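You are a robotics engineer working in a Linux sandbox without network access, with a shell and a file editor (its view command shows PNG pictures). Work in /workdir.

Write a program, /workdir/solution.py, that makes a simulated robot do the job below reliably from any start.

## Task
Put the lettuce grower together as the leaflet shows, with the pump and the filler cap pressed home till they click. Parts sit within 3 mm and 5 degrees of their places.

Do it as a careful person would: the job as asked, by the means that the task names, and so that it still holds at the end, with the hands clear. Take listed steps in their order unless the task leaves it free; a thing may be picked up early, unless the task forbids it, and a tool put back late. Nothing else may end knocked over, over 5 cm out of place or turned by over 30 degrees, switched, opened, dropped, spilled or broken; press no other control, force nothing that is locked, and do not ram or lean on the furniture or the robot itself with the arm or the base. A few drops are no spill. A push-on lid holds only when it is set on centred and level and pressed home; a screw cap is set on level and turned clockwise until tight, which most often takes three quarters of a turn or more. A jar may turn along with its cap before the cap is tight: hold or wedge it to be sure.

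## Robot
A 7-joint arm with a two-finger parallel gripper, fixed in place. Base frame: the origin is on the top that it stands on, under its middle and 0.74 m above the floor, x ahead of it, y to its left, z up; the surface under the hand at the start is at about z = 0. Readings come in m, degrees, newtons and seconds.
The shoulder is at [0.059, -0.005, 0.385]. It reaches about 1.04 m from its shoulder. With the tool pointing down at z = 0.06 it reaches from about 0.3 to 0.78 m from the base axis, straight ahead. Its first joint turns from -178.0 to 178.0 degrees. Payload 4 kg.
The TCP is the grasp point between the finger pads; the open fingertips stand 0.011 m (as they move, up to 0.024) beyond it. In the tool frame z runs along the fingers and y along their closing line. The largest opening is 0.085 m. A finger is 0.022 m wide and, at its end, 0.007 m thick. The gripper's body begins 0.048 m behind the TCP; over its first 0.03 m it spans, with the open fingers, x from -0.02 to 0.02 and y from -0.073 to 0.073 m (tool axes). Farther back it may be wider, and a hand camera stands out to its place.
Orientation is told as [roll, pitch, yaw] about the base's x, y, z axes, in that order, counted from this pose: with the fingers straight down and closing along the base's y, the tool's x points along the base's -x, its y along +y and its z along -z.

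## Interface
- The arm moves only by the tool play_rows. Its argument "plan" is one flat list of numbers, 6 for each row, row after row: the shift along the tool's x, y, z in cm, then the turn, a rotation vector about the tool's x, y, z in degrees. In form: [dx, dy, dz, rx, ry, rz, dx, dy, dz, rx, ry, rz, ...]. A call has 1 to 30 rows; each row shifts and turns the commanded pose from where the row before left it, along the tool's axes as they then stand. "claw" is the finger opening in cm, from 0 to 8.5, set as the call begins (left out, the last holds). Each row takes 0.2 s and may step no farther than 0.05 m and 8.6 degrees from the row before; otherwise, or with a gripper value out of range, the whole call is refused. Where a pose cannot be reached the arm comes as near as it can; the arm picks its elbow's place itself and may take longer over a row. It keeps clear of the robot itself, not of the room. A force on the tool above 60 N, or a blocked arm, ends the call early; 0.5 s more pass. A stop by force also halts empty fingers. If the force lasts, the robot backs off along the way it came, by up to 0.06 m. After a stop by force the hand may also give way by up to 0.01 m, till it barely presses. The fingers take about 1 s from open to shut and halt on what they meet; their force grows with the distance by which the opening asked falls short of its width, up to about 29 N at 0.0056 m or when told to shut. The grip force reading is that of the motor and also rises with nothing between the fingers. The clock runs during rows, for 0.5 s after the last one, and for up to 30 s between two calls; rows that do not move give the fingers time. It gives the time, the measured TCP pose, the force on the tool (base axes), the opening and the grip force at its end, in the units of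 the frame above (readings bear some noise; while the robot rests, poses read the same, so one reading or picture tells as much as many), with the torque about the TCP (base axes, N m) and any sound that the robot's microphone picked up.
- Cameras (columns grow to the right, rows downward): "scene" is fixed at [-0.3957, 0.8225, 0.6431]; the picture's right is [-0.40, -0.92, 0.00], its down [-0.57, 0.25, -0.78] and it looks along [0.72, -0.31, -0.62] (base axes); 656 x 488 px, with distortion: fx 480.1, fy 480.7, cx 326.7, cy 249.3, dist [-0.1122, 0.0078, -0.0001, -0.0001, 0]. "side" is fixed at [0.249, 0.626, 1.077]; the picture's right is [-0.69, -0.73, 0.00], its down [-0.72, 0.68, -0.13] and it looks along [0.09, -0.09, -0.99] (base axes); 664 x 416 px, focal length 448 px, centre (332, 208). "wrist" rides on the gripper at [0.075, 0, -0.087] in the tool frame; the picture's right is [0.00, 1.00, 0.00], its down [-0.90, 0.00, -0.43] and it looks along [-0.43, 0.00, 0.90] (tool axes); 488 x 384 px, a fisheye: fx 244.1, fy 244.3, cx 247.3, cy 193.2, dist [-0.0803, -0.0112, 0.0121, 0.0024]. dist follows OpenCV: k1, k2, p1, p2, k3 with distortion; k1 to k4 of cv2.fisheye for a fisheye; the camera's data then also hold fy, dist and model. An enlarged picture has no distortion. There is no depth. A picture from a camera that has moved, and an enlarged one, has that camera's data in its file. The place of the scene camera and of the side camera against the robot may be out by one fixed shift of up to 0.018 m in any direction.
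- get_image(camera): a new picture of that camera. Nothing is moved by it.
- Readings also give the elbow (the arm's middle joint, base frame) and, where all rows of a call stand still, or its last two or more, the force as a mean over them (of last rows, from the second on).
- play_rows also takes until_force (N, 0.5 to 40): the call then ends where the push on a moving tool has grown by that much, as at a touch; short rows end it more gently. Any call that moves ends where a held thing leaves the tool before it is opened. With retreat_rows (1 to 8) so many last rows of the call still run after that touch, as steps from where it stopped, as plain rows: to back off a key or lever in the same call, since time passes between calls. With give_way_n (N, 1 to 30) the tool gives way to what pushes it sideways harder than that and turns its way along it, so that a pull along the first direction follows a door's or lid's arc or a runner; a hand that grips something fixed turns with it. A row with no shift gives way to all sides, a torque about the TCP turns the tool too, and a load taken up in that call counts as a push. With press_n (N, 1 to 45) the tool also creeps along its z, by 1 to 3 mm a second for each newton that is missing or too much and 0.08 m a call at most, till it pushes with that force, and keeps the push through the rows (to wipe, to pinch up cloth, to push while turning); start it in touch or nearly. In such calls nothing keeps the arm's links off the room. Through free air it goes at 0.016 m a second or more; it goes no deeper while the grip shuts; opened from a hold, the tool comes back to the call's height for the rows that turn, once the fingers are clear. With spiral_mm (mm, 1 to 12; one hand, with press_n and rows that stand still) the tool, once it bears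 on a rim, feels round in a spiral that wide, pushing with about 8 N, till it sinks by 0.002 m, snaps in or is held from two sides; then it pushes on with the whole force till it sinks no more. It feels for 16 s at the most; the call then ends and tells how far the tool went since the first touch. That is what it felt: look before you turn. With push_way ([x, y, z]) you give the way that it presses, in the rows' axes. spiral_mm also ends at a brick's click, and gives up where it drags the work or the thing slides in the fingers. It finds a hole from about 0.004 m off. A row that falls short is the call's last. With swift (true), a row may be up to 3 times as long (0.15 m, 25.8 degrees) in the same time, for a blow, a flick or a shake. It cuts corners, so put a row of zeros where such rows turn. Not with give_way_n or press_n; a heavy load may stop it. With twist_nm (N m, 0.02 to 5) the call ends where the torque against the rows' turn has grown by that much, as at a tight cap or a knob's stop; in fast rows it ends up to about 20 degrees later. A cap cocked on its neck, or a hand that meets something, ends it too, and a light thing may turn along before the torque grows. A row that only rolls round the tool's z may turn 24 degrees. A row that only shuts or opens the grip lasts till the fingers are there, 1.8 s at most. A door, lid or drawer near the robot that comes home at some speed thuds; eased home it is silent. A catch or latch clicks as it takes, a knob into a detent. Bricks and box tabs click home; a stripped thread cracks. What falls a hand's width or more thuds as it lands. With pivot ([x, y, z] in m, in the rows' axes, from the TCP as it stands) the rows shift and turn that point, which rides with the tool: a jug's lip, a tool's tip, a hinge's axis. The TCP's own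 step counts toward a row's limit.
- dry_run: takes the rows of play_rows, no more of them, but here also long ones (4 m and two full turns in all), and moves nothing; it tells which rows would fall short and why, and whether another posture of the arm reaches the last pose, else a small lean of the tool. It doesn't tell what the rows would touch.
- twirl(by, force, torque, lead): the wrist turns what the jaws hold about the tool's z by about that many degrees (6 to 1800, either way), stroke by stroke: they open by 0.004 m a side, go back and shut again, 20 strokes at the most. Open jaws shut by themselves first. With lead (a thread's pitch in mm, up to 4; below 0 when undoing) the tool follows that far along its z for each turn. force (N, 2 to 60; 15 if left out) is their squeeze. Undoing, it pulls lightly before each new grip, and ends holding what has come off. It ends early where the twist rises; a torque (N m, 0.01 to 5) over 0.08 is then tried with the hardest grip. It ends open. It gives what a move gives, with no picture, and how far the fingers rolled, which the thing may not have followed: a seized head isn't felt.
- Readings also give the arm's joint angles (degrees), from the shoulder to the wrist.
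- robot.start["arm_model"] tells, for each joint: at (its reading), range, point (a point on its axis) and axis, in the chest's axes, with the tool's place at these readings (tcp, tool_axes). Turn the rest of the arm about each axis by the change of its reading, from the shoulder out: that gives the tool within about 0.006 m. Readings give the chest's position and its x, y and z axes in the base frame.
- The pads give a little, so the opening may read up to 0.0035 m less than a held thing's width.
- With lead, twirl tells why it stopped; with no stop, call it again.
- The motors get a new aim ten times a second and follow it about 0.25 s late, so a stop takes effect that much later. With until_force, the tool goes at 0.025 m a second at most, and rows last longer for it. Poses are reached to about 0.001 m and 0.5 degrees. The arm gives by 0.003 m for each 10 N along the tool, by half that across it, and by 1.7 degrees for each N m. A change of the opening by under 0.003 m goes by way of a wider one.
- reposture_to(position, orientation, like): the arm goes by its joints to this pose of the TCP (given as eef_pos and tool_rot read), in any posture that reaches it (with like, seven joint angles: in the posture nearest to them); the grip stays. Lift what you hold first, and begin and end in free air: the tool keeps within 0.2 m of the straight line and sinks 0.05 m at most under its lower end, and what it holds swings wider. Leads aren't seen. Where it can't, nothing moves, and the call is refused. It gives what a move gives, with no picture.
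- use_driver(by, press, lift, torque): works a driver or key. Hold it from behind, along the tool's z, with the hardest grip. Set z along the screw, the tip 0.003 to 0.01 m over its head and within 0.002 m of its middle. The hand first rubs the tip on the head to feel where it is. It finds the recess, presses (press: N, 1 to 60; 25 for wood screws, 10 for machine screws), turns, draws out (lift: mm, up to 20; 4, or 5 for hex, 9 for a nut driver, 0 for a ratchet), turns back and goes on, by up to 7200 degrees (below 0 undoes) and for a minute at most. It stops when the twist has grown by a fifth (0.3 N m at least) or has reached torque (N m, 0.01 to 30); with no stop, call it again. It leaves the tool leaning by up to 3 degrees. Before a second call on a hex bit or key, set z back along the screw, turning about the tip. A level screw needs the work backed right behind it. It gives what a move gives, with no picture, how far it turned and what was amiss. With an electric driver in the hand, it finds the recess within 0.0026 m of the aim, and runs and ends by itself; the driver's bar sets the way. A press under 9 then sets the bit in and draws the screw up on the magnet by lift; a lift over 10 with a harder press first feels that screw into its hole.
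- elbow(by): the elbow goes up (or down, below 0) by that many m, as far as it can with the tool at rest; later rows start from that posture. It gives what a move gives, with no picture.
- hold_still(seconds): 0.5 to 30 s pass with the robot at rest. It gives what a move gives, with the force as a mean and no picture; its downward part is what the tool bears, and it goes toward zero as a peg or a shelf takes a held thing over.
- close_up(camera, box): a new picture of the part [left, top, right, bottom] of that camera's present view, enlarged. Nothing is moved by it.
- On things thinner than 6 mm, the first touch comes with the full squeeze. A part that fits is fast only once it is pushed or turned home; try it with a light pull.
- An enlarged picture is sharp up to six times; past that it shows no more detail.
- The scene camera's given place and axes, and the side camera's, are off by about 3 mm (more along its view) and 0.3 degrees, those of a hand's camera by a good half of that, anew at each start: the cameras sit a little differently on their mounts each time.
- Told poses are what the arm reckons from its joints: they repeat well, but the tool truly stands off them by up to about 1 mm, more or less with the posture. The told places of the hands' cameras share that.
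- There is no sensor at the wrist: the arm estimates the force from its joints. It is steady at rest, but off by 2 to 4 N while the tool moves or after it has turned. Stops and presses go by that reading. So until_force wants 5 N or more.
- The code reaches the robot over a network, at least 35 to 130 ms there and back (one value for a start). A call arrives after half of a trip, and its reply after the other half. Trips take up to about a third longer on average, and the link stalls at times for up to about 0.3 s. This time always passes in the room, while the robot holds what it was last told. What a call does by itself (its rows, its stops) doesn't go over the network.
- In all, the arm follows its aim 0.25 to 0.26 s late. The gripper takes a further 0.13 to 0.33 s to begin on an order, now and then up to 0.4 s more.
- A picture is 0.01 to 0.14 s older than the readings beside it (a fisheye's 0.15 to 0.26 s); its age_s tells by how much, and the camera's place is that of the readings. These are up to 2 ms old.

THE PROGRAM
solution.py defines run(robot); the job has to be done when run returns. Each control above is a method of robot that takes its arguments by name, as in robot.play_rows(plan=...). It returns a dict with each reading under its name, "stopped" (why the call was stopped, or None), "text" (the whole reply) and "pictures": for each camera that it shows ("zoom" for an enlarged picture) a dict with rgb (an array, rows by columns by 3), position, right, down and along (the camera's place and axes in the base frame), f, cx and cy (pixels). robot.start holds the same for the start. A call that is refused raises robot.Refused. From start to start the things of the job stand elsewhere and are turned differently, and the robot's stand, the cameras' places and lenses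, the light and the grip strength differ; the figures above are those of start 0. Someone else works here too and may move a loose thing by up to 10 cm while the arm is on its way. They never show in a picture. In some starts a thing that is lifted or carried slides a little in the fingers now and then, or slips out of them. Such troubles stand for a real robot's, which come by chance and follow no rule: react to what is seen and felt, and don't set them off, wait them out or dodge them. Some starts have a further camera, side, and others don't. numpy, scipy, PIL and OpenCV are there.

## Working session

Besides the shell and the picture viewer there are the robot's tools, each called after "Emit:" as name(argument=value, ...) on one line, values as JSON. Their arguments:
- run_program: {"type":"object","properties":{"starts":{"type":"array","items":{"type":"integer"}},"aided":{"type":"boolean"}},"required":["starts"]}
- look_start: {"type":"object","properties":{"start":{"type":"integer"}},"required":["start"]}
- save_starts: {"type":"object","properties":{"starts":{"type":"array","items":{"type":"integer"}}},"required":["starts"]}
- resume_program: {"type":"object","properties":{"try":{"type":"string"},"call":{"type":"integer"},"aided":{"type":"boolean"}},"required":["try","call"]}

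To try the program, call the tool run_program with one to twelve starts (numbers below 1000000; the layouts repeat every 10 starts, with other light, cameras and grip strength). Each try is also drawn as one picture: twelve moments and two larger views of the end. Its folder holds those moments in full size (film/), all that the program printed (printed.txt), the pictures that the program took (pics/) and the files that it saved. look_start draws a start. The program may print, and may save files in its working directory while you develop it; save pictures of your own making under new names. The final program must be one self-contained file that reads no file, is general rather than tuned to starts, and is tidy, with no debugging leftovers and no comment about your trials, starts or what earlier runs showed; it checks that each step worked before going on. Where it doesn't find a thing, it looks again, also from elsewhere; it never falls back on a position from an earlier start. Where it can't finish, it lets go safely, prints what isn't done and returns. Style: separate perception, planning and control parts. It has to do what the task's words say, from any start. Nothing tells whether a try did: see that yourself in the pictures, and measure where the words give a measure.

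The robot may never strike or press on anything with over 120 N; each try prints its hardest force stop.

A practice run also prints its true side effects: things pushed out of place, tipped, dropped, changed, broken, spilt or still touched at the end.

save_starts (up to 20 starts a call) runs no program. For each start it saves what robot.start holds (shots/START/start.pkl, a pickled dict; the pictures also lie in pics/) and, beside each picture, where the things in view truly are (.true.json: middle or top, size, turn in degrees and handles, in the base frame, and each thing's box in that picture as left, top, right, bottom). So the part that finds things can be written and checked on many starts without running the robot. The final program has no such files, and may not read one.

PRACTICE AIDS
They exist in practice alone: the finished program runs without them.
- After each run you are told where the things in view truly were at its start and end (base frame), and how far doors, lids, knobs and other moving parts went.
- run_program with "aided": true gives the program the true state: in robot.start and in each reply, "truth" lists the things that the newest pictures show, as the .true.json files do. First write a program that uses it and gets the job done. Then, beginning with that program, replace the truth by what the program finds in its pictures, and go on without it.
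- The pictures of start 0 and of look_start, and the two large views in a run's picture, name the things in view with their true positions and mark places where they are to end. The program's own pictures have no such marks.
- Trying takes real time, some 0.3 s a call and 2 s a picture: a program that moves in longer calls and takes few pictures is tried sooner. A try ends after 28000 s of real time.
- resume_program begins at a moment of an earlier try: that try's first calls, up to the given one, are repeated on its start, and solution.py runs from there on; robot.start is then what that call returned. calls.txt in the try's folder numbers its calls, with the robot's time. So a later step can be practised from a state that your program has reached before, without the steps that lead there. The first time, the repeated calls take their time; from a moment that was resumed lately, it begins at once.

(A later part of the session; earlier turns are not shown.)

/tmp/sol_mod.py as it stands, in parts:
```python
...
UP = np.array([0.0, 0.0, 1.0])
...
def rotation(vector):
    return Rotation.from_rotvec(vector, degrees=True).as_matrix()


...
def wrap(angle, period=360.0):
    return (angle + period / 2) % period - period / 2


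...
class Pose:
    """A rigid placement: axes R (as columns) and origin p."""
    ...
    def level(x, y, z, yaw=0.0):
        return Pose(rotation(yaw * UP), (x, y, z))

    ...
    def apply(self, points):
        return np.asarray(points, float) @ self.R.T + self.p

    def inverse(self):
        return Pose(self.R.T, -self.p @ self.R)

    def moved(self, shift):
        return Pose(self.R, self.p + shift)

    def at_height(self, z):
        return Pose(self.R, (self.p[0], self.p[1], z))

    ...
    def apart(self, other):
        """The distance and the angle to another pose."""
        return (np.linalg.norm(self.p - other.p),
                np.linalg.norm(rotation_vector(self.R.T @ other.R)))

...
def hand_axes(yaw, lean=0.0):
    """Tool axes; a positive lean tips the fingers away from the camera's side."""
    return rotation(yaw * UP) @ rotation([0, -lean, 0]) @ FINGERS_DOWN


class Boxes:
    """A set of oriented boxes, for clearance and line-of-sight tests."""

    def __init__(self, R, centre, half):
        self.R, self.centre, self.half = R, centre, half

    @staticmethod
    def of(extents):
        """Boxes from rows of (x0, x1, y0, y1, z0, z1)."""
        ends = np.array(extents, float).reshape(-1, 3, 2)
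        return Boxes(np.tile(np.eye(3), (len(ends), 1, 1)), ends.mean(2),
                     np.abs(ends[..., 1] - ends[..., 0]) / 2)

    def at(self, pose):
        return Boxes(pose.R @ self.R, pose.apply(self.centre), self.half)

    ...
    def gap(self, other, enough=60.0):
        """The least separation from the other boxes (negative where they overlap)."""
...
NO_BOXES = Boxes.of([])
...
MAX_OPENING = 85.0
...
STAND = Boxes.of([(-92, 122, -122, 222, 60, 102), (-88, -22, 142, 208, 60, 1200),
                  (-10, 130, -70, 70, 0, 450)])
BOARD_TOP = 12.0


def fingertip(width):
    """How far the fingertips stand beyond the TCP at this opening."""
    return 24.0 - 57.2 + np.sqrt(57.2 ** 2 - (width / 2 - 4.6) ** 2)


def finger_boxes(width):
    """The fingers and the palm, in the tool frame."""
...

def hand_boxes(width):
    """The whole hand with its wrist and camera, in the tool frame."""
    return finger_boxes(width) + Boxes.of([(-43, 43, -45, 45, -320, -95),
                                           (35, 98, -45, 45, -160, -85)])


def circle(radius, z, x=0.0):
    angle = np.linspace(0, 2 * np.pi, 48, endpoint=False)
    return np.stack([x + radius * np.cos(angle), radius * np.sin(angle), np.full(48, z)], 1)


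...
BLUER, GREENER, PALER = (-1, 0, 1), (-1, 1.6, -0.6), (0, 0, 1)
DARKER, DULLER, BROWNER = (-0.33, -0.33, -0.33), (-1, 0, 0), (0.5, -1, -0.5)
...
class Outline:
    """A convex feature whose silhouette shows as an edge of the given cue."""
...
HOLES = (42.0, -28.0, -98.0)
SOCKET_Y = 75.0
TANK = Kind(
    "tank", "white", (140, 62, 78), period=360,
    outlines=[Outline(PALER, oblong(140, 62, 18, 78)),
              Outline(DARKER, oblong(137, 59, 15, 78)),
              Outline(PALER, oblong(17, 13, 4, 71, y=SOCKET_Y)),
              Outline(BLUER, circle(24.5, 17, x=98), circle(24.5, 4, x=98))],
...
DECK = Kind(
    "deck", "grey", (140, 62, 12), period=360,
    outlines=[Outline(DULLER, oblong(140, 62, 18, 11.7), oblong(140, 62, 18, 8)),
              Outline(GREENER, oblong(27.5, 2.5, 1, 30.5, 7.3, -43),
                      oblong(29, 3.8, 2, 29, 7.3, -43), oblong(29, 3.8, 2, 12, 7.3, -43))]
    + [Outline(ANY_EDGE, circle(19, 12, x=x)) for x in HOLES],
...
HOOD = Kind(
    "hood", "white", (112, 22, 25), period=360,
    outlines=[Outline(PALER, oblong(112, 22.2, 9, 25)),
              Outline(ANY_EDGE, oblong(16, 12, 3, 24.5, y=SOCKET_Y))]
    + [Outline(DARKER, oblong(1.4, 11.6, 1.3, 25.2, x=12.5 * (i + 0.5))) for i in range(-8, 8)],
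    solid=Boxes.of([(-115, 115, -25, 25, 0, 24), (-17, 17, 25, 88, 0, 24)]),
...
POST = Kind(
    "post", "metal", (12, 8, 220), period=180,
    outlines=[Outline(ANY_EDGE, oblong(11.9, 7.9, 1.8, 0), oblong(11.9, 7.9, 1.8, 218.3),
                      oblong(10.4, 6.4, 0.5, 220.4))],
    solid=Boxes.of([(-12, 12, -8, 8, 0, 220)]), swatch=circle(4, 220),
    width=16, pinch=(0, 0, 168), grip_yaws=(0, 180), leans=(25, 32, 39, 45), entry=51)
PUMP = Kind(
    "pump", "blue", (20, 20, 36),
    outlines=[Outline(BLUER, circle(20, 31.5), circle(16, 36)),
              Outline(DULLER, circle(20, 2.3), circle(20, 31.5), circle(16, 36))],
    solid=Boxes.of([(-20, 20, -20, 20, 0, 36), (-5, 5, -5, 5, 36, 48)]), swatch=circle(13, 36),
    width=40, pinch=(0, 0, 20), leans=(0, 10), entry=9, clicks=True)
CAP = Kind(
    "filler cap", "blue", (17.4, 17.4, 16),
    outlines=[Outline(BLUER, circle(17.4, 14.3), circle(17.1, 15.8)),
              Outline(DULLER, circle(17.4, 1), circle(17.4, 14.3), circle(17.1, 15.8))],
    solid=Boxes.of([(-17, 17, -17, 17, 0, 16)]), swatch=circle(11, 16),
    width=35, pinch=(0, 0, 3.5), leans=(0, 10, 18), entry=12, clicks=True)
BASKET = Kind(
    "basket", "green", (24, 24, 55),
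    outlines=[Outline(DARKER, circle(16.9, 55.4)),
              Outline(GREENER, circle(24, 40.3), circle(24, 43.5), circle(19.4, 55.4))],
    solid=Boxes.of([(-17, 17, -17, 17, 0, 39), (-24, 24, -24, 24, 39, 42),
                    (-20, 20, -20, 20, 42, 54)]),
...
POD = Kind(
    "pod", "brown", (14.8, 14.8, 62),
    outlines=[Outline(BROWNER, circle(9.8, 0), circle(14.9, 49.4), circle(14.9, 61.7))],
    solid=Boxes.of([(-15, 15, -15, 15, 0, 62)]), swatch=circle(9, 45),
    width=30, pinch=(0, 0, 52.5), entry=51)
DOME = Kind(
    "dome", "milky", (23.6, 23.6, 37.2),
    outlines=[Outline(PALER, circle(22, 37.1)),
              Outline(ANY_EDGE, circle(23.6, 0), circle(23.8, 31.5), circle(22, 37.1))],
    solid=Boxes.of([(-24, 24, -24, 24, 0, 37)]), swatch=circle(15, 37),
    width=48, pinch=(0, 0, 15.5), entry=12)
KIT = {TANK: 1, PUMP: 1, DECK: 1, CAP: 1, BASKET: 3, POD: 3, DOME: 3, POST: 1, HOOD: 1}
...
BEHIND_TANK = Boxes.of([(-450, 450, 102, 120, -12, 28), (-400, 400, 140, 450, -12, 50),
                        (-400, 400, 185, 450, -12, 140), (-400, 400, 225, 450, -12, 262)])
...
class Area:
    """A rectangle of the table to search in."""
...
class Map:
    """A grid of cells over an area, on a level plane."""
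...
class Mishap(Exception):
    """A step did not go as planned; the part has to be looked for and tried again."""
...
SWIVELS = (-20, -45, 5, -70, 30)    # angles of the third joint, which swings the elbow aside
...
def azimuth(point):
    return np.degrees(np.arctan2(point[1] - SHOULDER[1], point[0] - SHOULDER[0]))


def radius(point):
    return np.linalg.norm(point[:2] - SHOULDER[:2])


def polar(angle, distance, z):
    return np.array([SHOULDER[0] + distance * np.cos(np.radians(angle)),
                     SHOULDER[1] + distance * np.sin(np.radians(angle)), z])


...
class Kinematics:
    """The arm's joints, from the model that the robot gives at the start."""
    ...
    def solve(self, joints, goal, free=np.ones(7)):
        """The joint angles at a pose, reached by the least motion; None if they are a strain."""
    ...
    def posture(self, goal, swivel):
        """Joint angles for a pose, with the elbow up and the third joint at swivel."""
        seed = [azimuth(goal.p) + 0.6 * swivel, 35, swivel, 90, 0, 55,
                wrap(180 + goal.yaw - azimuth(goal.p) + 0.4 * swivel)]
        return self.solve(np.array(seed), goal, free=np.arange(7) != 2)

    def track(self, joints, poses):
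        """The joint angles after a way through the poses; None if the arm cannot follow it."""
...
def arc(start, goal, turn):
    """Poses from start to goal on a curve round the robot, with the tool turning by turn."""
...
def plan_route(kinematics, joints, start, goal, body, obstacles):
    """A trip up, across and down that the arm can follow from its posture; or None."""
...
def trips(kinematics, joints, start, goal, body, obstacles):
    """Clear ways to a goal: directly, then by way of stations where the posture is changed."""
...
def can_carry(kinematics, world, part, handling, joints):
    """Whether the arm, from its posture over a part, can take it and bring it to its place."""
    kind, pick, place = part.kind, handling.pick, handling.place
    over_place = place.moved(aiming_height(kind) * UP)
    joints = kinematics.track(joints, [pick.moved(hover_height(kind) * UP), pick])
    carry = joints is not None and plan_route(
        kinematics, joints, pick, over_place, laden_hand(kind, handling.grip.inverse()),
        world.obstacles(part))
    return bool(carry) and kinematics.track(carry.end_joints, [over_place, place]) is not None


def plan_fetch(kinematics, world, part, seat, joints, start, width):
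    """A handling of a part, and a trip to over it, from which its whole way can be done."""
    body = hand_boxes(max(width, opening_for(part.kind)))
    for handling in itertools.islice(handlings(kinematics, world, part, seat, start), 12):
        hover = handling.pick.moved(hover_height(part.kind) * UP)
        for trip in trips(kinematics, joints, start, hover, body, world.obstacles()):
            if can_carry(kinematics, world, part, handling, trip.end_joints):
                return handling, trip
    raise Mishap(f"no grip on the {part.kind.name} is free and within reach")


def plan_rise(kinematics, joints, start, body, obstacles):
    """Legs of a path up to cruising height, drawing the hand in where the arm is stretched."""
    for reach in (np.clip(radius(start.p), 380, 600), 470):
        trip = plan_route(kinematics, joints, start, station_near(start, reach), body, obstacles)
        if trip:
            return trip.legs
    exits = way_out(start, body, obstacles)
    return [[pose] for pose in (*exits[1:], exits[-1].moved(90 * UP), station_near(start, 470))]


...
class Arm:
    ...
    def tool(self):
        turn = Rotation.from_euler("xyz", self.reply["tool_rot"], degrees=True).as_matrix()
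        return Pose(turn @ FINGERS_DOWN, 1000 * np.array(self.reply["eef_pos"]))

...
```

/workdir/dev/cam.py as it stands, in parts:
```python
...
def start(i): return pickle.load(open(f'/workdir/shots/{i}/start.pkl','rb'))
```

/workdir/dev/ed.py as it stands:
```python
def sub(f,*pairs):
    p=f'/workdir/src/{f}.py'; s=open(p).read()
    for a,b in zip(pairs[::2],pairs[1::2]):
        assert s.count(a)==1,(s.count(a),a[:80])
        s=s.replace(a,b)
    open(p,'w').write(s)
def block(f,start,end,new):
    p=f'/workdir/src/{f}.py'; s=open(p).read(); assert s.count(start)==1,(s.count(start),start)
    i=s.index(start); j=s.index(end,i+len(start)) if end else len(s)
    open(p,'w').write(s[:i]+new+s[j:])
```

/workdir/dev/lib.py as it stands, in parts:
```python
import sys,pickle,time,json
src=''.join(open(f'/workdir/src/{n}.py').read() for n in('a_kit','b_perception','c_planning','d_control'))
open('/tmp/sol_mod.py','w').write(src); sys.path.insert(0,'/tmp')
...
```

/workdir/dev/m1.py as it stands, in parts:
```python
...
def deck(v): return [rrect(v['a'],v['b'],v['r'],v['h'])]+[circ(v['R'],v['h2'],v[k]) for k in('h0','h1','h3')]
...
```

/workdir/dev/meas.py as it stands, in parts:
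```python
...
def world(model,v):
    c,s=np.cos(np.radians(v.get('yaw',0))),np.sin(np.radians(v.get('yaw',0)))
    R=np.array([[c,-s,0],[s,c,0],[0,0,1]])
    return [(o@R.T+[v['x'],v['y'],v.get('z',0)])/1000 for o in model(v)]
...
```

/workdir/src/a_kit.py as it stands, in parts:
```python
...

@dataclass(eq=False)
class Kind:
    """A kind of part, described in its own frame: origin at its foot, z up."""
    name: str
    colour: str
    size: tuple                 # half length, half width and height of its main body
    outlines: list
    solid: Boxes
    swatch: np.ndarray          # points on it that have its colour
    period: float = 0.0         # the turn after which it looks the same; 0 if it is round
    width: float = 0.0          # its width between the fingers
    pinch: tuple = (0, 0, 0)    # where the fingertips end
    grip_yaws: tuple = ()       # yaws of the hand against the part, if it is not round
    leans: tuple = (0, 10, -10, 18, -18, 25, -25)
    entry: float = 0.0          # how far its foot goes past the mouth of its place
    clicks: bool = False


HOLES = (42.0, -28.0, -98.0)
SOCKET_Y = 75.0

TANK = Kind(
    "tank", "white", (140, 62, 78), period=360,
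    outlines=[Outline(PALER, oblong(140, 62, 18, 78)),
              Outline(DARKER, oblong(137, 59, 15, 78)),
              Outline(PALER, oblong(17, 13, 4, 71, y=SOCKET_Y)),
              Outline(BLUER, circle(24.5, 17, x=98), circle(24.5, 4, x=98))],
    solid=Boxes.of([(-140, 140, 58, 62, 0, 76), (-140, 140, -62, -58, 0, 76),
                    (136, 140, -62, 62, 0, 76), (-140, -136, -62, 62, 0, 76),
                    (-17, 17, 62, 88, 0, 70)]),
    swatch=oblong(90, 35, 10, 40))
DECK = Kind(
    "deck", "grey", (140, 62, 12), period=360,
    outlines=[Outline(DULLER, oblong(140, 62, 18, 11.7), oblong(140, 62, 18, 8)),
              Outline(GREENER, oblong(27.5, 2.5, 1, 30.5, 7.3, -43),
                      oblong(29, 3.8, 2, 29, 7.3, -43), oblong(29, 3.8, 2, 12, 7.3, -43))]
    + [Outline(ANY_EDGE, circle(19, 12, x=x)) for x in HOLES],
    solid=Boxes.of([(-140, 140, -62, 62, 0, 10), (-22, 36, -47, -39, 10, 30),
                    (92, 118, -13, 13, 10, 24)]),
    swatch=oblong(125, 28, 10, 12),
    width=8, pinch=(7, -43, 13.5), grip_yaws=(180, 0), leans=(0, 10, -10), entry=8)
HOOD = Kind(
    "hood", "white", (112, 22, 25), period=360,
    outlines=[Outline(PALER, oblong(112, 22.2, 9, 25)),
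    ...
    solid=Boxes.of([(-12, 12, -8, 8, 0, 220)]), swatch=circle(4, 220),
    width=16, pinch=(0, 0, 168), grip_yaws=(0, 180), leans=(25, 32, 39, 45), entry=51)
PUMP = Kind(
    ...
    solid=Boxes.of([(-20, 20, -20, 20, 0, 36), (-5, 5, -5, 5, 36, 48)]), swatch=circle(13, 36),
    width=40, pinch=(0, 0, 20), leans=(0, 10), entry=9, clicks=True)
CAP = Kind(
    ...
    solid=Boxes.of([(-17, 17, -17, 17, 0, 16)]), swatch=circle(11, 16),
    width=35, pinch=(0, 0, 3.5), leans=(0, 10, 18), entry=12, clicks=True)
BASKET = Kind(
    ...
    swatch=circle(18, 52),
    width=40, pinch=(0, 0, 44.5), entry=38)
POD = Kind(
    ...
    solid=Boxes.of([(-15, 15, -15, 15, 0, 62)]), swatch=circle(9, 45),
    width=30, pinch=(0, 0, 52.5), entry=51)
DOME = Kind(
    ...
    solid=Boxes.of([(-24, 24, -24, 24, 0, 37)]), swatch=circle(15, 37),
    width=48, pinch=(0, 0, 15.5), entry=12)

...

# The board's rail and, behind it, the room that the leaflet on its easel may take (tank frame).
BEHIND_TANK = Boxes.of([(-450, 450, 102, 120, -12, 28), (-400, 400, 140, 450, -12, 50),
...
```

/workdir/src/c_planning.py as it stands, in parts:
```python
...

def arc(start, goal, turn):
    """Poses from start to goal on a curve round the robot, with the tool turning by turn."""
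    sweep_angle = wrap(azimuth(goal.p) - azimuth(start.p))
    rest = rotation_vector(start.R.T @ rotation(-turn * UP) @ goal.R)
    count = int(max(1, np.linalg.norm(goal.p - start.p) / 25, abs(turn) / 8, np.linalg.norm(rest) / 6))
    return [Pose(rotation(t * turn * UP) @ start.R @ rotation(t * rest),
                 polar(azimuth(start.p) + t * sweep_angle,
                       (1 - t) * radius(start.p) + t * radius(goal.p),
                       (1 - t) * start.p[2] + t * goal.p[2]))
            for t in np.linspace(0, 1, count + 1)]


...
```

```bash
cd /workdir/dev; cp -r ../src ../src_v1
python3 - <<'E'
from ed import *
sub('a_kit','''    entry: float = 0.0          # how far its foot goes past the mouth of its place
    clicks: bool = False
''','''    entry: float = 0.0          # how far its foot goes past the mouth of its place
    clicks: bool = False
    lying: float = 0.0          # its tilt when it lies on its side; 0 if it cannot
    fallen: list = None         # its outlines when it does not stand upright
    waists: tuple = ()          # heights at which it is then gripped

    def __post_init__(self):
        self.fallen = self.fallen or self.outlines
        self.points = np.vstack([outline.points for outline in self.fallen])
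        self.middle = self.size[2] / 2 * UP

    def stands(self, pose):
        return pose.tilt < (25 if self.lying else 60)

    def outlines_at(self, pose):
        return self.outlines if self.stands(pose) else self.fallen

    def has_heading(self, pose):
        """Whether a turn about the vertical changes how the part looks."""
        return bool(self.period) or 25 < pose.tilt < 155

    def lowest(self, pose):
        return pose.apply(self.points)[:, 2].min()

    def resting(self, axes, spot):
        """The pose with these axes that has its middle over a spot and touches the level there."""
        pose = Pose(axes, spot - axes @ self.middle)
        return pose.moved((spot[2] - self.lowest(pose)) * UP)
''',
'''leans=(25, 32, 39, 45), entry=51)''','''leans=(25, 32, 39, 45), entry=51,
    lying=90, waists=(172,))''',
'''leans=(0, 10), entry=9, clicks=True)''','''leans=(0, 10), entry=9, clicks=True,
    lying=90, waists=(20,),
    fallen=[Outline(BLUER, circle(20, 0), circle(20, 31.5), circle(16, 36)),
            Outline(DULLER, circle(5, 40), circle(5, 48))])''',
'''entry=12, clicks=True)''','''entry=12, clicks=True,
    lying=90, waists=(15, 1),
    fallen=[Outline(BLUER, circle(17.4, 0), circle(17.4, 14.3), circle(17.1, 15.8))])''',
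'''pinch=(0, 0, 44.5), entry=38)''','''pinch=(0, 0, 44.5), entry=38,
    lying=75, waists=(39,),
    fallen=[Outline(GREENER, circle(24, 40.3), circle(24, 43.5), circle(19.4, 55.4)),
            Outline(GREENER, circle(13, 0), circle(17, 38))])''',
'''pinch=(0, 0, 52.5), entry=51)''','''pinch=(0, 0, 52.5), entry=51, lying=86, waists=(47,))''',
'''pinch=(0, 0, 15.5), entry=12)''','''pinch=(0, 0, 15.5), entry=12, lying=90, waists=(18.5,))''',
'''# The board's rail and, behind it,''','''# The board's middle and half size, and its body, in the frame of the tank as it stands at first.
BOARD_MIDDLE, BOARD_HALF = Pose(p=(10, -45, 0)), (430, 165)
BOARD = Boxes.of([(-420, 440, -210, 120, -12, -6)])

# The board's rail and, behind it,''')

block('c_planning','@dataclass(eq=False)\nclass Part:','def arc(start','''@dataclass(eq=False)
class Part:
    """A part of the kit and where it was last seen."""
    kind: Kind
    pose: Pose
    step: "Step" = None     # the step that it has been fitted in
    setbacks: int = 0


@dataclass(eq=False)
class Step:
    """A step of the leaflet: a kind of part and its seat in the tank's frame."""
    kind: Kind
    seat: Pose


def leaflet_steps():
    steps = [(PUMP, (98, 0, 8)), (DECK, (0, 0, 70)), (CAP, (105, 0, 82))]
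    for kind, z in ((BASKET, 42), (POD, 46), (DOME, 85)):
        steps += [(kind, (x, 0, z)) for x in HOLES]
    steps += [(POST, (0, SOCKET_Y, 20)), (HOOD, (0, 0, 219))]
    return [Step(kind, Pose(p=place)) for kind, place in steps]


class World:
    """What is known about the tank, the parts and the hand's load."""

    def __init__(self):
        self.tank = None
        self.first_tank = None      # where the tank stood at first, which tells where the board is
        self.parts = []
        self.held = None            # the part in the fingers
        self.in_hand = None         # its pose in the tool frame

    def loose(self, kind):
        return [part for part in self.parts if part.kind is kind and not part.step]

    def fitted(self, kind=None):
        return [part for part in self.parts if part.step and kind in (None, part.kind)]

    def missing(self, kind):
        return KIT[kind] - sum(part.kind is kind for part in self.parts)

    def move_tank(self, pose):
        for part in self.fitted():
            part.pose = pose @ self.tank.inverse() @ part.pose
        self.tank = pose

    def solids(self, *without):
        """The boxes of the tank and of every part but the one in hand and those named."""
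        boxes = TANK.solid.at(self.tank) if self.tank else NO_BOXES
        for part in self.parts:
            if part not in (self.held, *without):
                boxes += part.kind.solid.at(part.pose)
        return boxes

    def obstacles(self, *without):
        behind = BEHIND_TANK.at(self.first_tank) if self.first_tank else NO_BOXES
        return STAND + behind + self.solids(*without)

    def board(self, margin=0.0):
        return Area(self.first_tank @ BOARD_MIDDLE, *(half + margin for half in BOARD_HALF))

    def floors(self):
        """The levels on which a part may come to rest, from the top down."""
        decks = [Area(deck.pose.moved(10 * UP), *DECK.size[:2]) for deck in self.fitted(DECK)]
        table = self.board(margin=250)
        return [*decks, self.board(), Area(table.frame.at_height(0), table.half_x, table.half_y)]

    def free_spots(self, part):
        """A few spots on the board, well apart, that have room round them and are easy to reach."""
        obstacles, board = self.obstacles(part), self.board(margin=-50)
        column = Boxes.of([(-25, 25, -25, 25, 0, 120)])

        def cost(spot):
            room = column.at(board.frame.moved(spot - board.frame.p)).gap(obstacles, 110)
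            return 0.2 * abs(radius(spot) - 500) - room

        spots = []
        for spot in sorted(Map(board, BOARD_TOP, cell=38).points.reshape(-1, 3), key=cost):
            if all(np.linalg.norm(spot - other) > 90 for other in spots):
                spots.append(spot)
        return spots[:4]


@dataclass(eq=False)
class Grip:
    pose: Pose              # the tool in the part's frame
    width: float            # the part's width between the fingers
    cost: float = 0.0

    @property
    def opening(self):
        return min(MAX_OPENING, self.width + 24)


@dataclass(eq=False)
class Handling:
    """How a part is to be taken and set down."""
    grip: Grip
    pick: Pose              # the tool where it takes the part
    place: Pose             # the tool where it leaves it
    fits: bool              # whether it goes into its seat, or only to where it can be taken anew


SPINS = np.arange(-180, 180, 15)


def hover_height(kind):
    return 75 if kind is POST else 60


def aiming_height(kind):
    """How far over its seat a part is lined up: clear of the mouth even if it has slid."""
    return kind.entry + 10 + slide_margin(kind)


def slide_margin(kind):
    return 25 if kind.period else 7


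def laden_hand(kind, in_hand, width):
    """The hand with a part in it, and the room that the part takes if it slides."""
    sunk = in_hand @ Pose(p=-(slide_margin(kind) - 7) * UP)
    return hand_boxes(width) + kind.solid.at(in_hand) + kind.solid.at(sunk)


def top_grips(part):
    """Grips by which a standing part can be fitted."""
    kind = part.kind
    for lean, yaw in itertools.product(kind.leans, kind.grip_yaws or SPINS - part.pose.yaw):
        axes = hand_axes(yaw, lean)
        corner = 0 if kind is POST else 7 * abs(np.sin(np.radians(lean)))
        pinch = np.array(kind.pinch) + (4 + corner) * UP
        yield Grip(Pose(axes, pinch - (fingertip(kind.width) - 4) * axes[:, 2]), kind.width,
                   cost=0.25 * abs(lean - kind.leans[0]))


def side_grips(part, leans):
    """Grips across a round part or the post, however it stands or lies."""
    kind = part.kind
    for yaw in SPINS[::6] if kind.has_heading(part.pose) else SPINS:
        width = np.ptp(kind.points @ hand_axes(yaw)[:, 1])
        for lean, waist in itertools.product(leans, kind.waists):
            axes = hand_axes(yaw, lean)
            yield Grip(Pose(axes, waist * UP - (fingertip(width) - 7) * axes[:, 2]), width)


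def spun(pose, grip, yaws):
    """A part's pose, spun about its own axis so that the grip has each of these yaws in it."""
    return [pose @ Pose.level(0, 0, 0, yaw - grip.yaw) for yaw in yaws]


def seatings(kind, seat, grip):
    """The poses of a part in its seat that look the same but lead to other poses of the tool."""
    if kind.period:
        return [seat @ Pose.level(0, 0, 0, turn) for turn in np.arange(0, 360, kind.period)]
    return spun(seat, grip, SPINS)


def room_for(kind, pose, tool, width, obstacles):
    """The hand's least clearance on its way straight down to a part; below 0 if it has none."""
    if abs(tool.R[2, 1]) > (0.2 if kind.lying else 0.7) or tool.tilt < 117:
        return -np.inf
    floor = kind.lowest(pose)
    if finger_boxes(width).at(tool).lowest() < floor + 1 or WRIST.at(tool).lowest() < floor + 12:
        return -np.inf
    hand = hand_boxes(width)
    return min(hand.at(tool.moved(rise * UP)).gap(obstacles, 8) for rise in (0, 30, 70))


def pose_key(pose):
    return *(pose.p.round() + 0), *(pose.R.round(2) + 0).flat


def pairings(world, part, grips, goals, tool, fits):
    """Handlings by these grips to any of their goals that have room at both ends, the best first."""
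    kind, obstacles = part.kind, world.obstacles(part) + BOARD.at(world.first_tank)
    options, rooms = [], {}
    for grip in grips:
        pick = part.pose @ grip.pose
        pick_room = room_for(kind, part.pose, pick, grip.opening, obstacles)
        for goal in goals(grip.pose) if pick_room > -1 else ():
            place = goal @ grip.pose
            key = pose_key(place)
            if key not in rooms:
                rooms[key] = room_for(kind, goal, place, grip.width + 8, obstacles)
                if not fits:
                    rooms[key] = min(rooms[key], kind.solid.at(goal).gap(obstacles - BOARD) - 15)
            if rooms[key] > -1:
                cost = (grip.cost - pick_room - rooms[key]
                        + 0.08 * abs(wrap(place.yaw - pick.yaw))
                        + 0.03 * abs(wrap(pick.yaw - tool.yaw))
                        + 0.06 * abs(wrap(place.yaw - world.tank.yaw - 180)) * fits
                        + 0.1 * (180 - min(pick.tilt, place.tilt)) * (not fits))
                options.append((cost, Handling(grip, pick, place, fits)))
    return [handling for _, handling in sorted(options, key=lambda option: option[0])]


def handlings(world, part, seat, tool):
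    """Lists of handlings, each the next best thing: fit the part, stand it up, lay it handily."""
    kind = part.kind
    if kind.stands(part.pose) or kind is POST:
        grips = top_grips(part) if kind.stands(part.pose) else side_grips(part, kind.leans)
        yield pairings(world, part, grips, lambda grip: seatings(kind, seat, grip), tool, True)
    if not kind.lying:
        return
    spots, grips = world.free_spots(part), list(side_grips(part, range(-180, 180, 10)))
    for tilt in (0, kind.lying)[kind is POST:]:
        def goals(grip):
            headings = SPINS[::2] if kind is not POST else world.tank.yaw + SPINS[::2]
            rests = [Pose(rotation(heading * UP) @ rotation([0, tilt, 0])) for heading in headings]
            return [kind.resting(pose.R, spot) for rest in rests
                    for pose in spun(rest, grip, (0, 180) if tilt else (0,)) for spot in spots]
        yield pairings(world, part, grips, goals, tool, False)


def within_reach(kinematics, kind, candidates):
    """Those handlings for both ends of which the arm has a posture."""
    verdicts = {}

    def reachable(pose, top):
        key = pose_key(pose)
        if key not in verdicts:
            postures = (kinematics.posture(pose.at_height(top), swivel) for swivel in SWIVELS)
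            verdicts[key] = any(joints is not None and kinematics.solve(joints, pose) is not None
                                for joints in postures)
        return verdicts[key]

    for handling in candidates:
        ends = handling.pick, handling.place
        tops = [end.p[2] + 130 - kind.lowest(end @ handling.grip.pose.inverse()) for end in ends]
        tops[1] = max(tops[1], handling.place.p[2] + aiming_height(kind) + 8)
        if all(reachable(end, max(top, end.p[2] + 60)) for end, top in zip(ends, tops)):
            yield handling


''')
E
```

```text
(no output)
```

```bash
cd /workdir/dev; python3 - <<'E'
from ed import *
sub('a_kit','''def hand_boxes(width):
    """The whole hand with its wrist and camera, in the tool frame."""
    return finger_boxes(width) + Boxes.of([(-43, 43, -45, 45, -320, -95),
                                           (35, 98, -45, 45, -160, -85)])
''','''def hand_boxes(width):
    """The whole hand, in the tool frame."""
    return finger_boxes(width) + WRIST_AND_CAMERA
''','''BOARD_TOP = 12.0
''','''WRIST_AND_CAMERA = Boxes.of([(-43, 43, -45, 45, -320, -95), (35, 98, -45, 45, -160, -85)])
BOARD_TOP = 12.0
''')
sub('c_planning','''    if finger_boxes(width).at(tool).lowest() < floor + 1 or WRIST.at(tool).lowest() < floor + 12:
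        return -np.inf
    hand = hand_boxes(width)
''','''    hand = hand_boxes(width)
    if hand.at(tool).lowest() < floor + 1 or WRIST_AND_CAMERA.at(tool).lowest() < floor + 12:
        return -np.inf
''','''                if not fits:
                    rooms[key] = min(rooms[key], kind.solid.at(goal).gap(obstacles - BOARD) - 15)
''','','''    spots, grips = world.free_spots(part), list(side_grips(part, range(-180, 180, 10)))
    for tilt in (0, kind.lying)[kind is POST:]:
        def goals(grip):
            headings = SPINS[::2] if kind is not POST else world.tank.yaw + SPINS[::2]
            rests = [Pose(rotation(heading * UP) @ rotation([0, tilt, 0])) for heading in headings]
            return [kind.resting(pose.R, spot) for rest in rests
                    for pose in spun(rest, grip, (0, 180) if tilt else (0,)) for spot in spots]
        yield pairings(world, part, grips, goals, tool, False)
''','''    spots, obstacles = world.free_spots(part), world.obstacles(part)
    grips = list(side_grips(part, range(-180, 180, 10)))
    for tilt in (kind.lying,) if kind is POST else (0, kind.lying):
        rests = [kind.resting(tipped(world.tank.yaw + heading, tilt), spot)
                 for heading in SPINS[::2] for spot in spots]
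        rests = [rest for rest in rests if kind.solid.at(rest).gap(obstacles) > 15]
        yaws = (0, 180) if tilt else (0,)
        yield pairings(world, part, grips,
                       lambda grip: [pose for rest in rests for pose in spun(rest, grip, yaws)],
                       tool, False)
''','''        tops = [end.p[2] + 130 - kind.lowest(end @ handling.grip.pose.inverse()) for end in ends]
        tops[1] = max(tops[1], handling.place.p[2] + aiming_height(kind) + 8)
        if all(reachable(end, max(top, end.p[2] + 60)) for end, top in zip(ends, tops)):
            yield handling
''','''        hang = max(end.p[2] - kind.lowest(end @ handling.grip.pose.inverse()) for end in ends)
        top = max(150 + hang, handling.place.p[2] + aiming_height(kind) + 8)
        if all(reachable(end, top) for end in ends):
            yield handling
''','''laden_hand(kind, handling.grip.inverse()),
        world.obstacles(part))''','''
        laden_hand(kind, handling.grip.pose.inverse(), handling.grip.width), world.obstacles(part))''','over_place, \n','over_place,\n')
block('c_planning','def plan_fetch(','def plan_rise(','''def plan_fetch(kinematics, world, part, seat, joints, start, width):
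    """A handling of a part, and a trip to over it, from which its whole way can be done."""
    for candidates in handlings(world, part, seat, start):
        for handling in itertools.islice(within_reach(kinematics, part.kind, candidates), 16):
            hover = handling.pick.moved(hover_height(part.kind) * UP)
            body = hand_boxes(max(width, handling.grip.opening))
            for trip in trips(kinematics, joints, start, hover, body, world.obstacles()):
                if can_carry(kinematics, world, part, handling, trip.end_joints):
                    return handling, trip
    raise Mishap(f"no grip on the {part.kind.name} is free and within reach")


''')
sub('a_kit','''class Boxes:
    """A set''','''def tipped(heading, tilt):
    """The axes of a part whose top is tipped towards a heading."""
    return rotation(heading * UP) @ rotation([0, tilt, 0])


class Boxes:
    """A set''')
E
cat > plan_test.py <<'E'
from lib import *
def world_for(dx,dy):
    w=World(); L=lambda x,y,yaw=180:Pose.level(x+dx,y+dy,12,yaw); w.tank=w.first_tank=L(322,408)
    w.parts=[Part(DECK,L(88,448,-90)),Part(HOOD,L(-92.5,453,-90)),Part(PUMP,L(217,548,0)),Part(CAP,L(297,548,0)),Part(POST,L(687,553))]
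    w.parts+=[Part(DOME,L(x,553,0)) for x in(402,487,572)]+[Part(POD,L(x,443,0)) for x in(517,597,677)]+[Part(BASKET,L(x,353,0)) for x in(522,602,682)]
    return w
K=Kinematics(pickle.load(open('/workdir/shots/0/start.pkl','rb')))
def lean(t): return np.degrees(np.arctan2(-t.R[2,0],-t.R[2,2]))
def play(w,part,seat,J,tool):
    kind=part.kind; t=time.time()
    h,trip=plan_fetch(K,w,part,seat,J,tool,50)
    pick,place=h.pick,h.place; J1=K.track(trip.end_joints,[trip.legs[-1][-1],pick]); over=place.moved(aiming_height(kind)*UP)
    c=plan_route(K,J1,pick,over,laden_hand(kind,h.grip.pose.inverse(),h.grip.width),w.obstacles(part)); J2=K.track(c.end_joints,[over,place])
    part.pose=place@h.grip.pose.inverse(); tool=place.moved(hover_height(kind)*UP)
    return h,K.track(J2,[place,tool]),tool,f"[yaw {pick.yaw:4.0f}>{place.yaw:4.0f} lean {lean(pick):3.0f}>{lean(place):3.0f} {'st' if trip.station else '  '} to {part.pose.p.round()} t{part.pose.tilt:.0f} {time.time()-t:.1f}s]"
if __name__=='__main__':
  for off in((0,0),(50,-150)):
    w=world_for(*off); tool=Pose(hand_axes(-10),(322+off[0],408+off[1],215)); J=K.posture(tool,-40)
    for step in leaflet_steps():
        part=min(w.loose(step.kind),key=lambda p:p.pose.apart(w.tank)[0])
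        h,J,tool,txt=play(w,part,w.tank@step.seat,J,tool); part.step=step; print(f'{step.kind.name:10s}',txt)
E
cat > plan_fall.py <<'E'
from plan_test import *
rng=np.random.default_rng(int(sys.argv[1])); bad=0
for trial in range(int(sys.argv[2])):
    off=((0,0),(50,-150))[rng.integers(2)]; w=world_for(*off); steps=leaflet_steps()
    i=rng.choice([i for i,s in enumerate(steps) if s.kind.lying and (len(sys.argv)<4 or s.kind.name in sys.argv[3])])
    for s in steps[:i]:
        p=min(w.loose(s.kind),key=lambda p:p.pose.apart(w.tank)[0]); p.pose=w.tank@s.seat; p.step=s
    kind=steps[i].kind; part=min(w.loose(kind),key=lambda p:p.pose.apart(w.tank)[0]); seat=w.tank@steps[i].seat; home=part.pose.p
    tilt=180 if kind in(CAP,DOME,BASKET) and rng.random()<0.35 else kind.lying
    while True:
        xy=(home+(seat.p-home)*rng.random()**2+rng.normal(0,45,3))[:2]
        part.pose=kind.resting(tipped(rng.uniform(-180,180),tilt)@rotation(90*UP*(kind is POST)),np.array([*xy,12]))
        if kind.solid.at(part.pose).gap(w.obstacles(part))>0 and np.abs(w.tank.inverse().apply([*xy,0])[:2]/(140,62)).max()>1: break
    tool=Pose(hand_axes(-100),polar(azimuth(part.pose.p),480,350)); J=K.posture(tool,-20)
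    out=f"{'AB'[off[0]>0]} {kind.name:6.6s} {part.pose.p[:2].round()} h{part.pose.yaw:4.0f} t{tilt:3.0f} gap {kind.solid.at(part.pose).gap(w.obstacles(part)):2.0f}"
    try:
        for n in range(4):
            h,J,tool,txt=play(w,part,seat,J,tool)
            if h.fits and kind is not POST: break
            out+=' '+txt
            if h.fits: break
        else: out+=' LOOP'; bad+=1
    except Mishap as m: out+=' FAIL'; bad+=1
    print(out,flush=True)
print('bad',bad)
E
python3 plan_test.py | cut -c1-100; python3 plan_fall.py 0 24
```

```text
pump       [yaw   -0>   0 lean  -0> -0    to [224. 408.  20.] t0 0.2s]
deck       [yaw   90>  -0 lean  -0> -0    to [322. 408.  82.] t0 0.1s]
filler cap [yaw   -0>   0 lean  -0> -0    to [217. 408.  94.] t0 0.2s]
basket     [yaw   -0>   0 lean  -0> -0    to [280. 408.  54.] t0 0.5s]
basket     [yaw   -0>   0 lean  -0> -0    to [350. 408.  54.] t0 0.5s]
basket     [yaw   -0>   0 lean  10> 10    to [420. 408.  54.] t0 0.5s]
pod        [yaw   -0>   0 lean  -0> -0    to [280. 408.  58.] t0 0.5s]
pod        [yaw   -0>   0 lean  -0> -0    to [350. 408.  58.] t0 0.5s]
pod        [yaw   -0>   0 lean  18> 18    to [420. 408.  58.] t0 0.5s]
dome       [yaw   -0>   0 lean  -0> -0    to [280. 408.  97.] t0 0.5s]
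dome       [yaw  -15> -15 lean  -0> -0    to [350. 408.  97.] t0 0.5s]
dome       [yaw   15>  -0 lean  10> 10    to [420. 408.  97.] t0 0.6s]
post       [yaw   -0>  -0 lean  45> 45    to [322. 333.  32.] t0 1.1s]
B pod    [764. 279.] h 149 t 86 gap 60 [yaw  149> 150 lean -46> 40    to [ 96. 418.  12.] t0 0.4s]
B pod    [589. 218.] h-179 t 86 gap 14 [yaw -179> 180 lean   4>  4    to [355. 418.  23.] t86 0.7s] [yaw  180> 180 lean -36> 50 st to [210. 418.  12.] t0 0.5s]
A dome   [539. 589.] h  53 t180 gap 60 [yaw  -67> -60 lean -50> 40    to [ 75. 508.  36.] t90 2.1s] FAIL
A pod    [588. 371.] h  54 t 86 gap 56 [yaw -126>-120 lean  -4> -4    to [ 69. 465.  23.] t86 0.6s] [yaw -120>-120 lean  26>-60 st to [160. 568.  12.] t0 1.4s]
B dome   [456. 412.] h  -5 t 90 gap 19 [yaw  175> 150 lean  30>-60 st to [324. 418.  12.] t0 0.4s]
B dome   [536. 468.] h -58 t 90 gap 60 [yaw  -58> -60 lean -50> 40    to [324. 418.  12.] t0 0.4s]
B basket [813. 261.] h 103 t 75 gap 37 FAIL
A basket [544. 421.] h -87 t 75 gap  3 [yaw  -87> -90 lean  15> 15    to [ 84. 519.  25.] t75 0.4s] [yaw  -90>-120 lean -35> 40 st to [ 84. 492.  12.] t0 0.5s]
A basket [548. 347.] h 116 t 75 gap 15 [yaw  -64> -60 lean -15>-15    to [ 97. 469.  25.] t75 0.2s] [yaw  -60> -60 lean  35>-40    to [160. 568.  12.] t0 0.4s]
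B basket [692. 278.] h -81 t 75 gap  3 [yaw  -81> -90 lean -25> 50    to [134. 304.  12.] t0 0.2s]
B dome   [366. 422.] h -25 t 90 gap 60 [yaw  -25> -30 lean  -0> -0    to [308. 427.  36.] t90 0.6s] [yaw  -30> -30 lean  -0> -0    to [308. 427.  36.] t90 0.6s] [yaw  -30> -30 lean  -0> -0    to [308. 427.  36.] t90 0.6s] [yaw  -30> -30 lean  -0> -0    to [308. 427.  36.] t90 0.6s] LOOP
A pod    [541. 475.] h 165 t 86 gap 14 FAIL
B post   [771. 404.] h-103 t 90 gap 60 [yaw -148>-150 lean  -0> -0    to [761. 359.  24.] t90 0.1s] [yaw -150>-150 lean  -0> -0    to [761. 359.  24.] t90 0.1s] [yaw -150>-150 lean  -0> -0    to [761. 359.  24.] t90 0.1s] [yaw -150>-150 lean  -0> -0    to [761. 359.  24.] t90 0.1s] LOOP
B post   [523. 260.] h  77 t 90 gap  4 [yaw -148>-150 lean   0> -0    to [229. 363.  24.] t90 0.3s] [yaw -150>-150 lean  -0> -0    to [229. 363.  24.] t90 0.1s] [yaw -150>-150 lean  -0> -0    to [229. 363.  24.] t90 0.1s] [yaw -150>-150 lean  -0> -0    to [229. 363.  24.] t90 0.1s] LOOP
B basket [629. 211.] h  81 t180 gap 27 FAIL
A filler [265. 501.] h  48 t 90 gap 19 [yaw -132> -60 lean  30>-60    to [  8. 568.  12.] t0 0.9s]
B pod    [561. 277.] h -14 t 86 gap  6 [yaw  166> 180 lean -14>-14    to [293. 418.  23.] t86 0.2s] [yaw  180> 150 lean  26>-60 st to [324. 418.  12.] t0 0.8s]
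B pod    [565. 327.] h 149 t 86 gap  6 FAIL
B pump   [273. 346.] h  75 t 90 gap 21 [yaw -105>   0 lean  40>-50    to [248. 418.  12.] t0 0.4s]
A dome   [464. 510.] h -30 t 90 gap 12 FAIL
A pod    [597. 417.] h 127 t 86 gap 52 [yaw  -53> -60 lean  26>-60    to [  8. 568.  12.] t0 0.4s]
A filler [375. 499.] h 173 t 90 gap 13 FAIL
B post   [718. 231.] h 176 t 90 gap 60 [yaw  -49> -60 lean  -0> -0    to [721. 209.  24.] t90 0.2s] [yaw  -60> -60 lean  -0> -0    to [721. 209.  24.] t90 0.2s] [yaw  -60> -60 lean  -0> -0    to [721. 209.  24.] t90 0.2s] [yaw  -60> -60 lean  -0> -0    to [721. 209.  24.] t90 0.2s] LOOP
A dome   [346. 553.] h-136 t180 gap 49 [yaw  179> 180 lean -50> 40 st to [179. 568.  36.] t90 2.6s] FAIL
bad 12Traceback (most recent call last):
  File "/workdir/dev/plan_test.py", line 21, in <module>
    h,J,tool,txt=play(w,part,w.tank@step.seat,J,tool); part.step=step; print(f'{step.kind.name:10s}',txt)
                 ~~~~^^^^^^^^^^^^^^^^^^^^^^^^^^^^^^^^
  File "/workdir/dev/plan_test.py", line 11, in play
    h,trip=plan_fetch(K,w,part,seat,J,tool,50)
           ~~~~~~~~~~^^^^^^^^^^^^^^^^^^^^^^^^^
  File "/tmp/sol_mod.py", line 1154, in plan_fetch
    raise Mishap(f"no grip on the {part.kind.name} is free and within reach")
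sol_mod.Mishap: no grip on the hood is free and within reach
```

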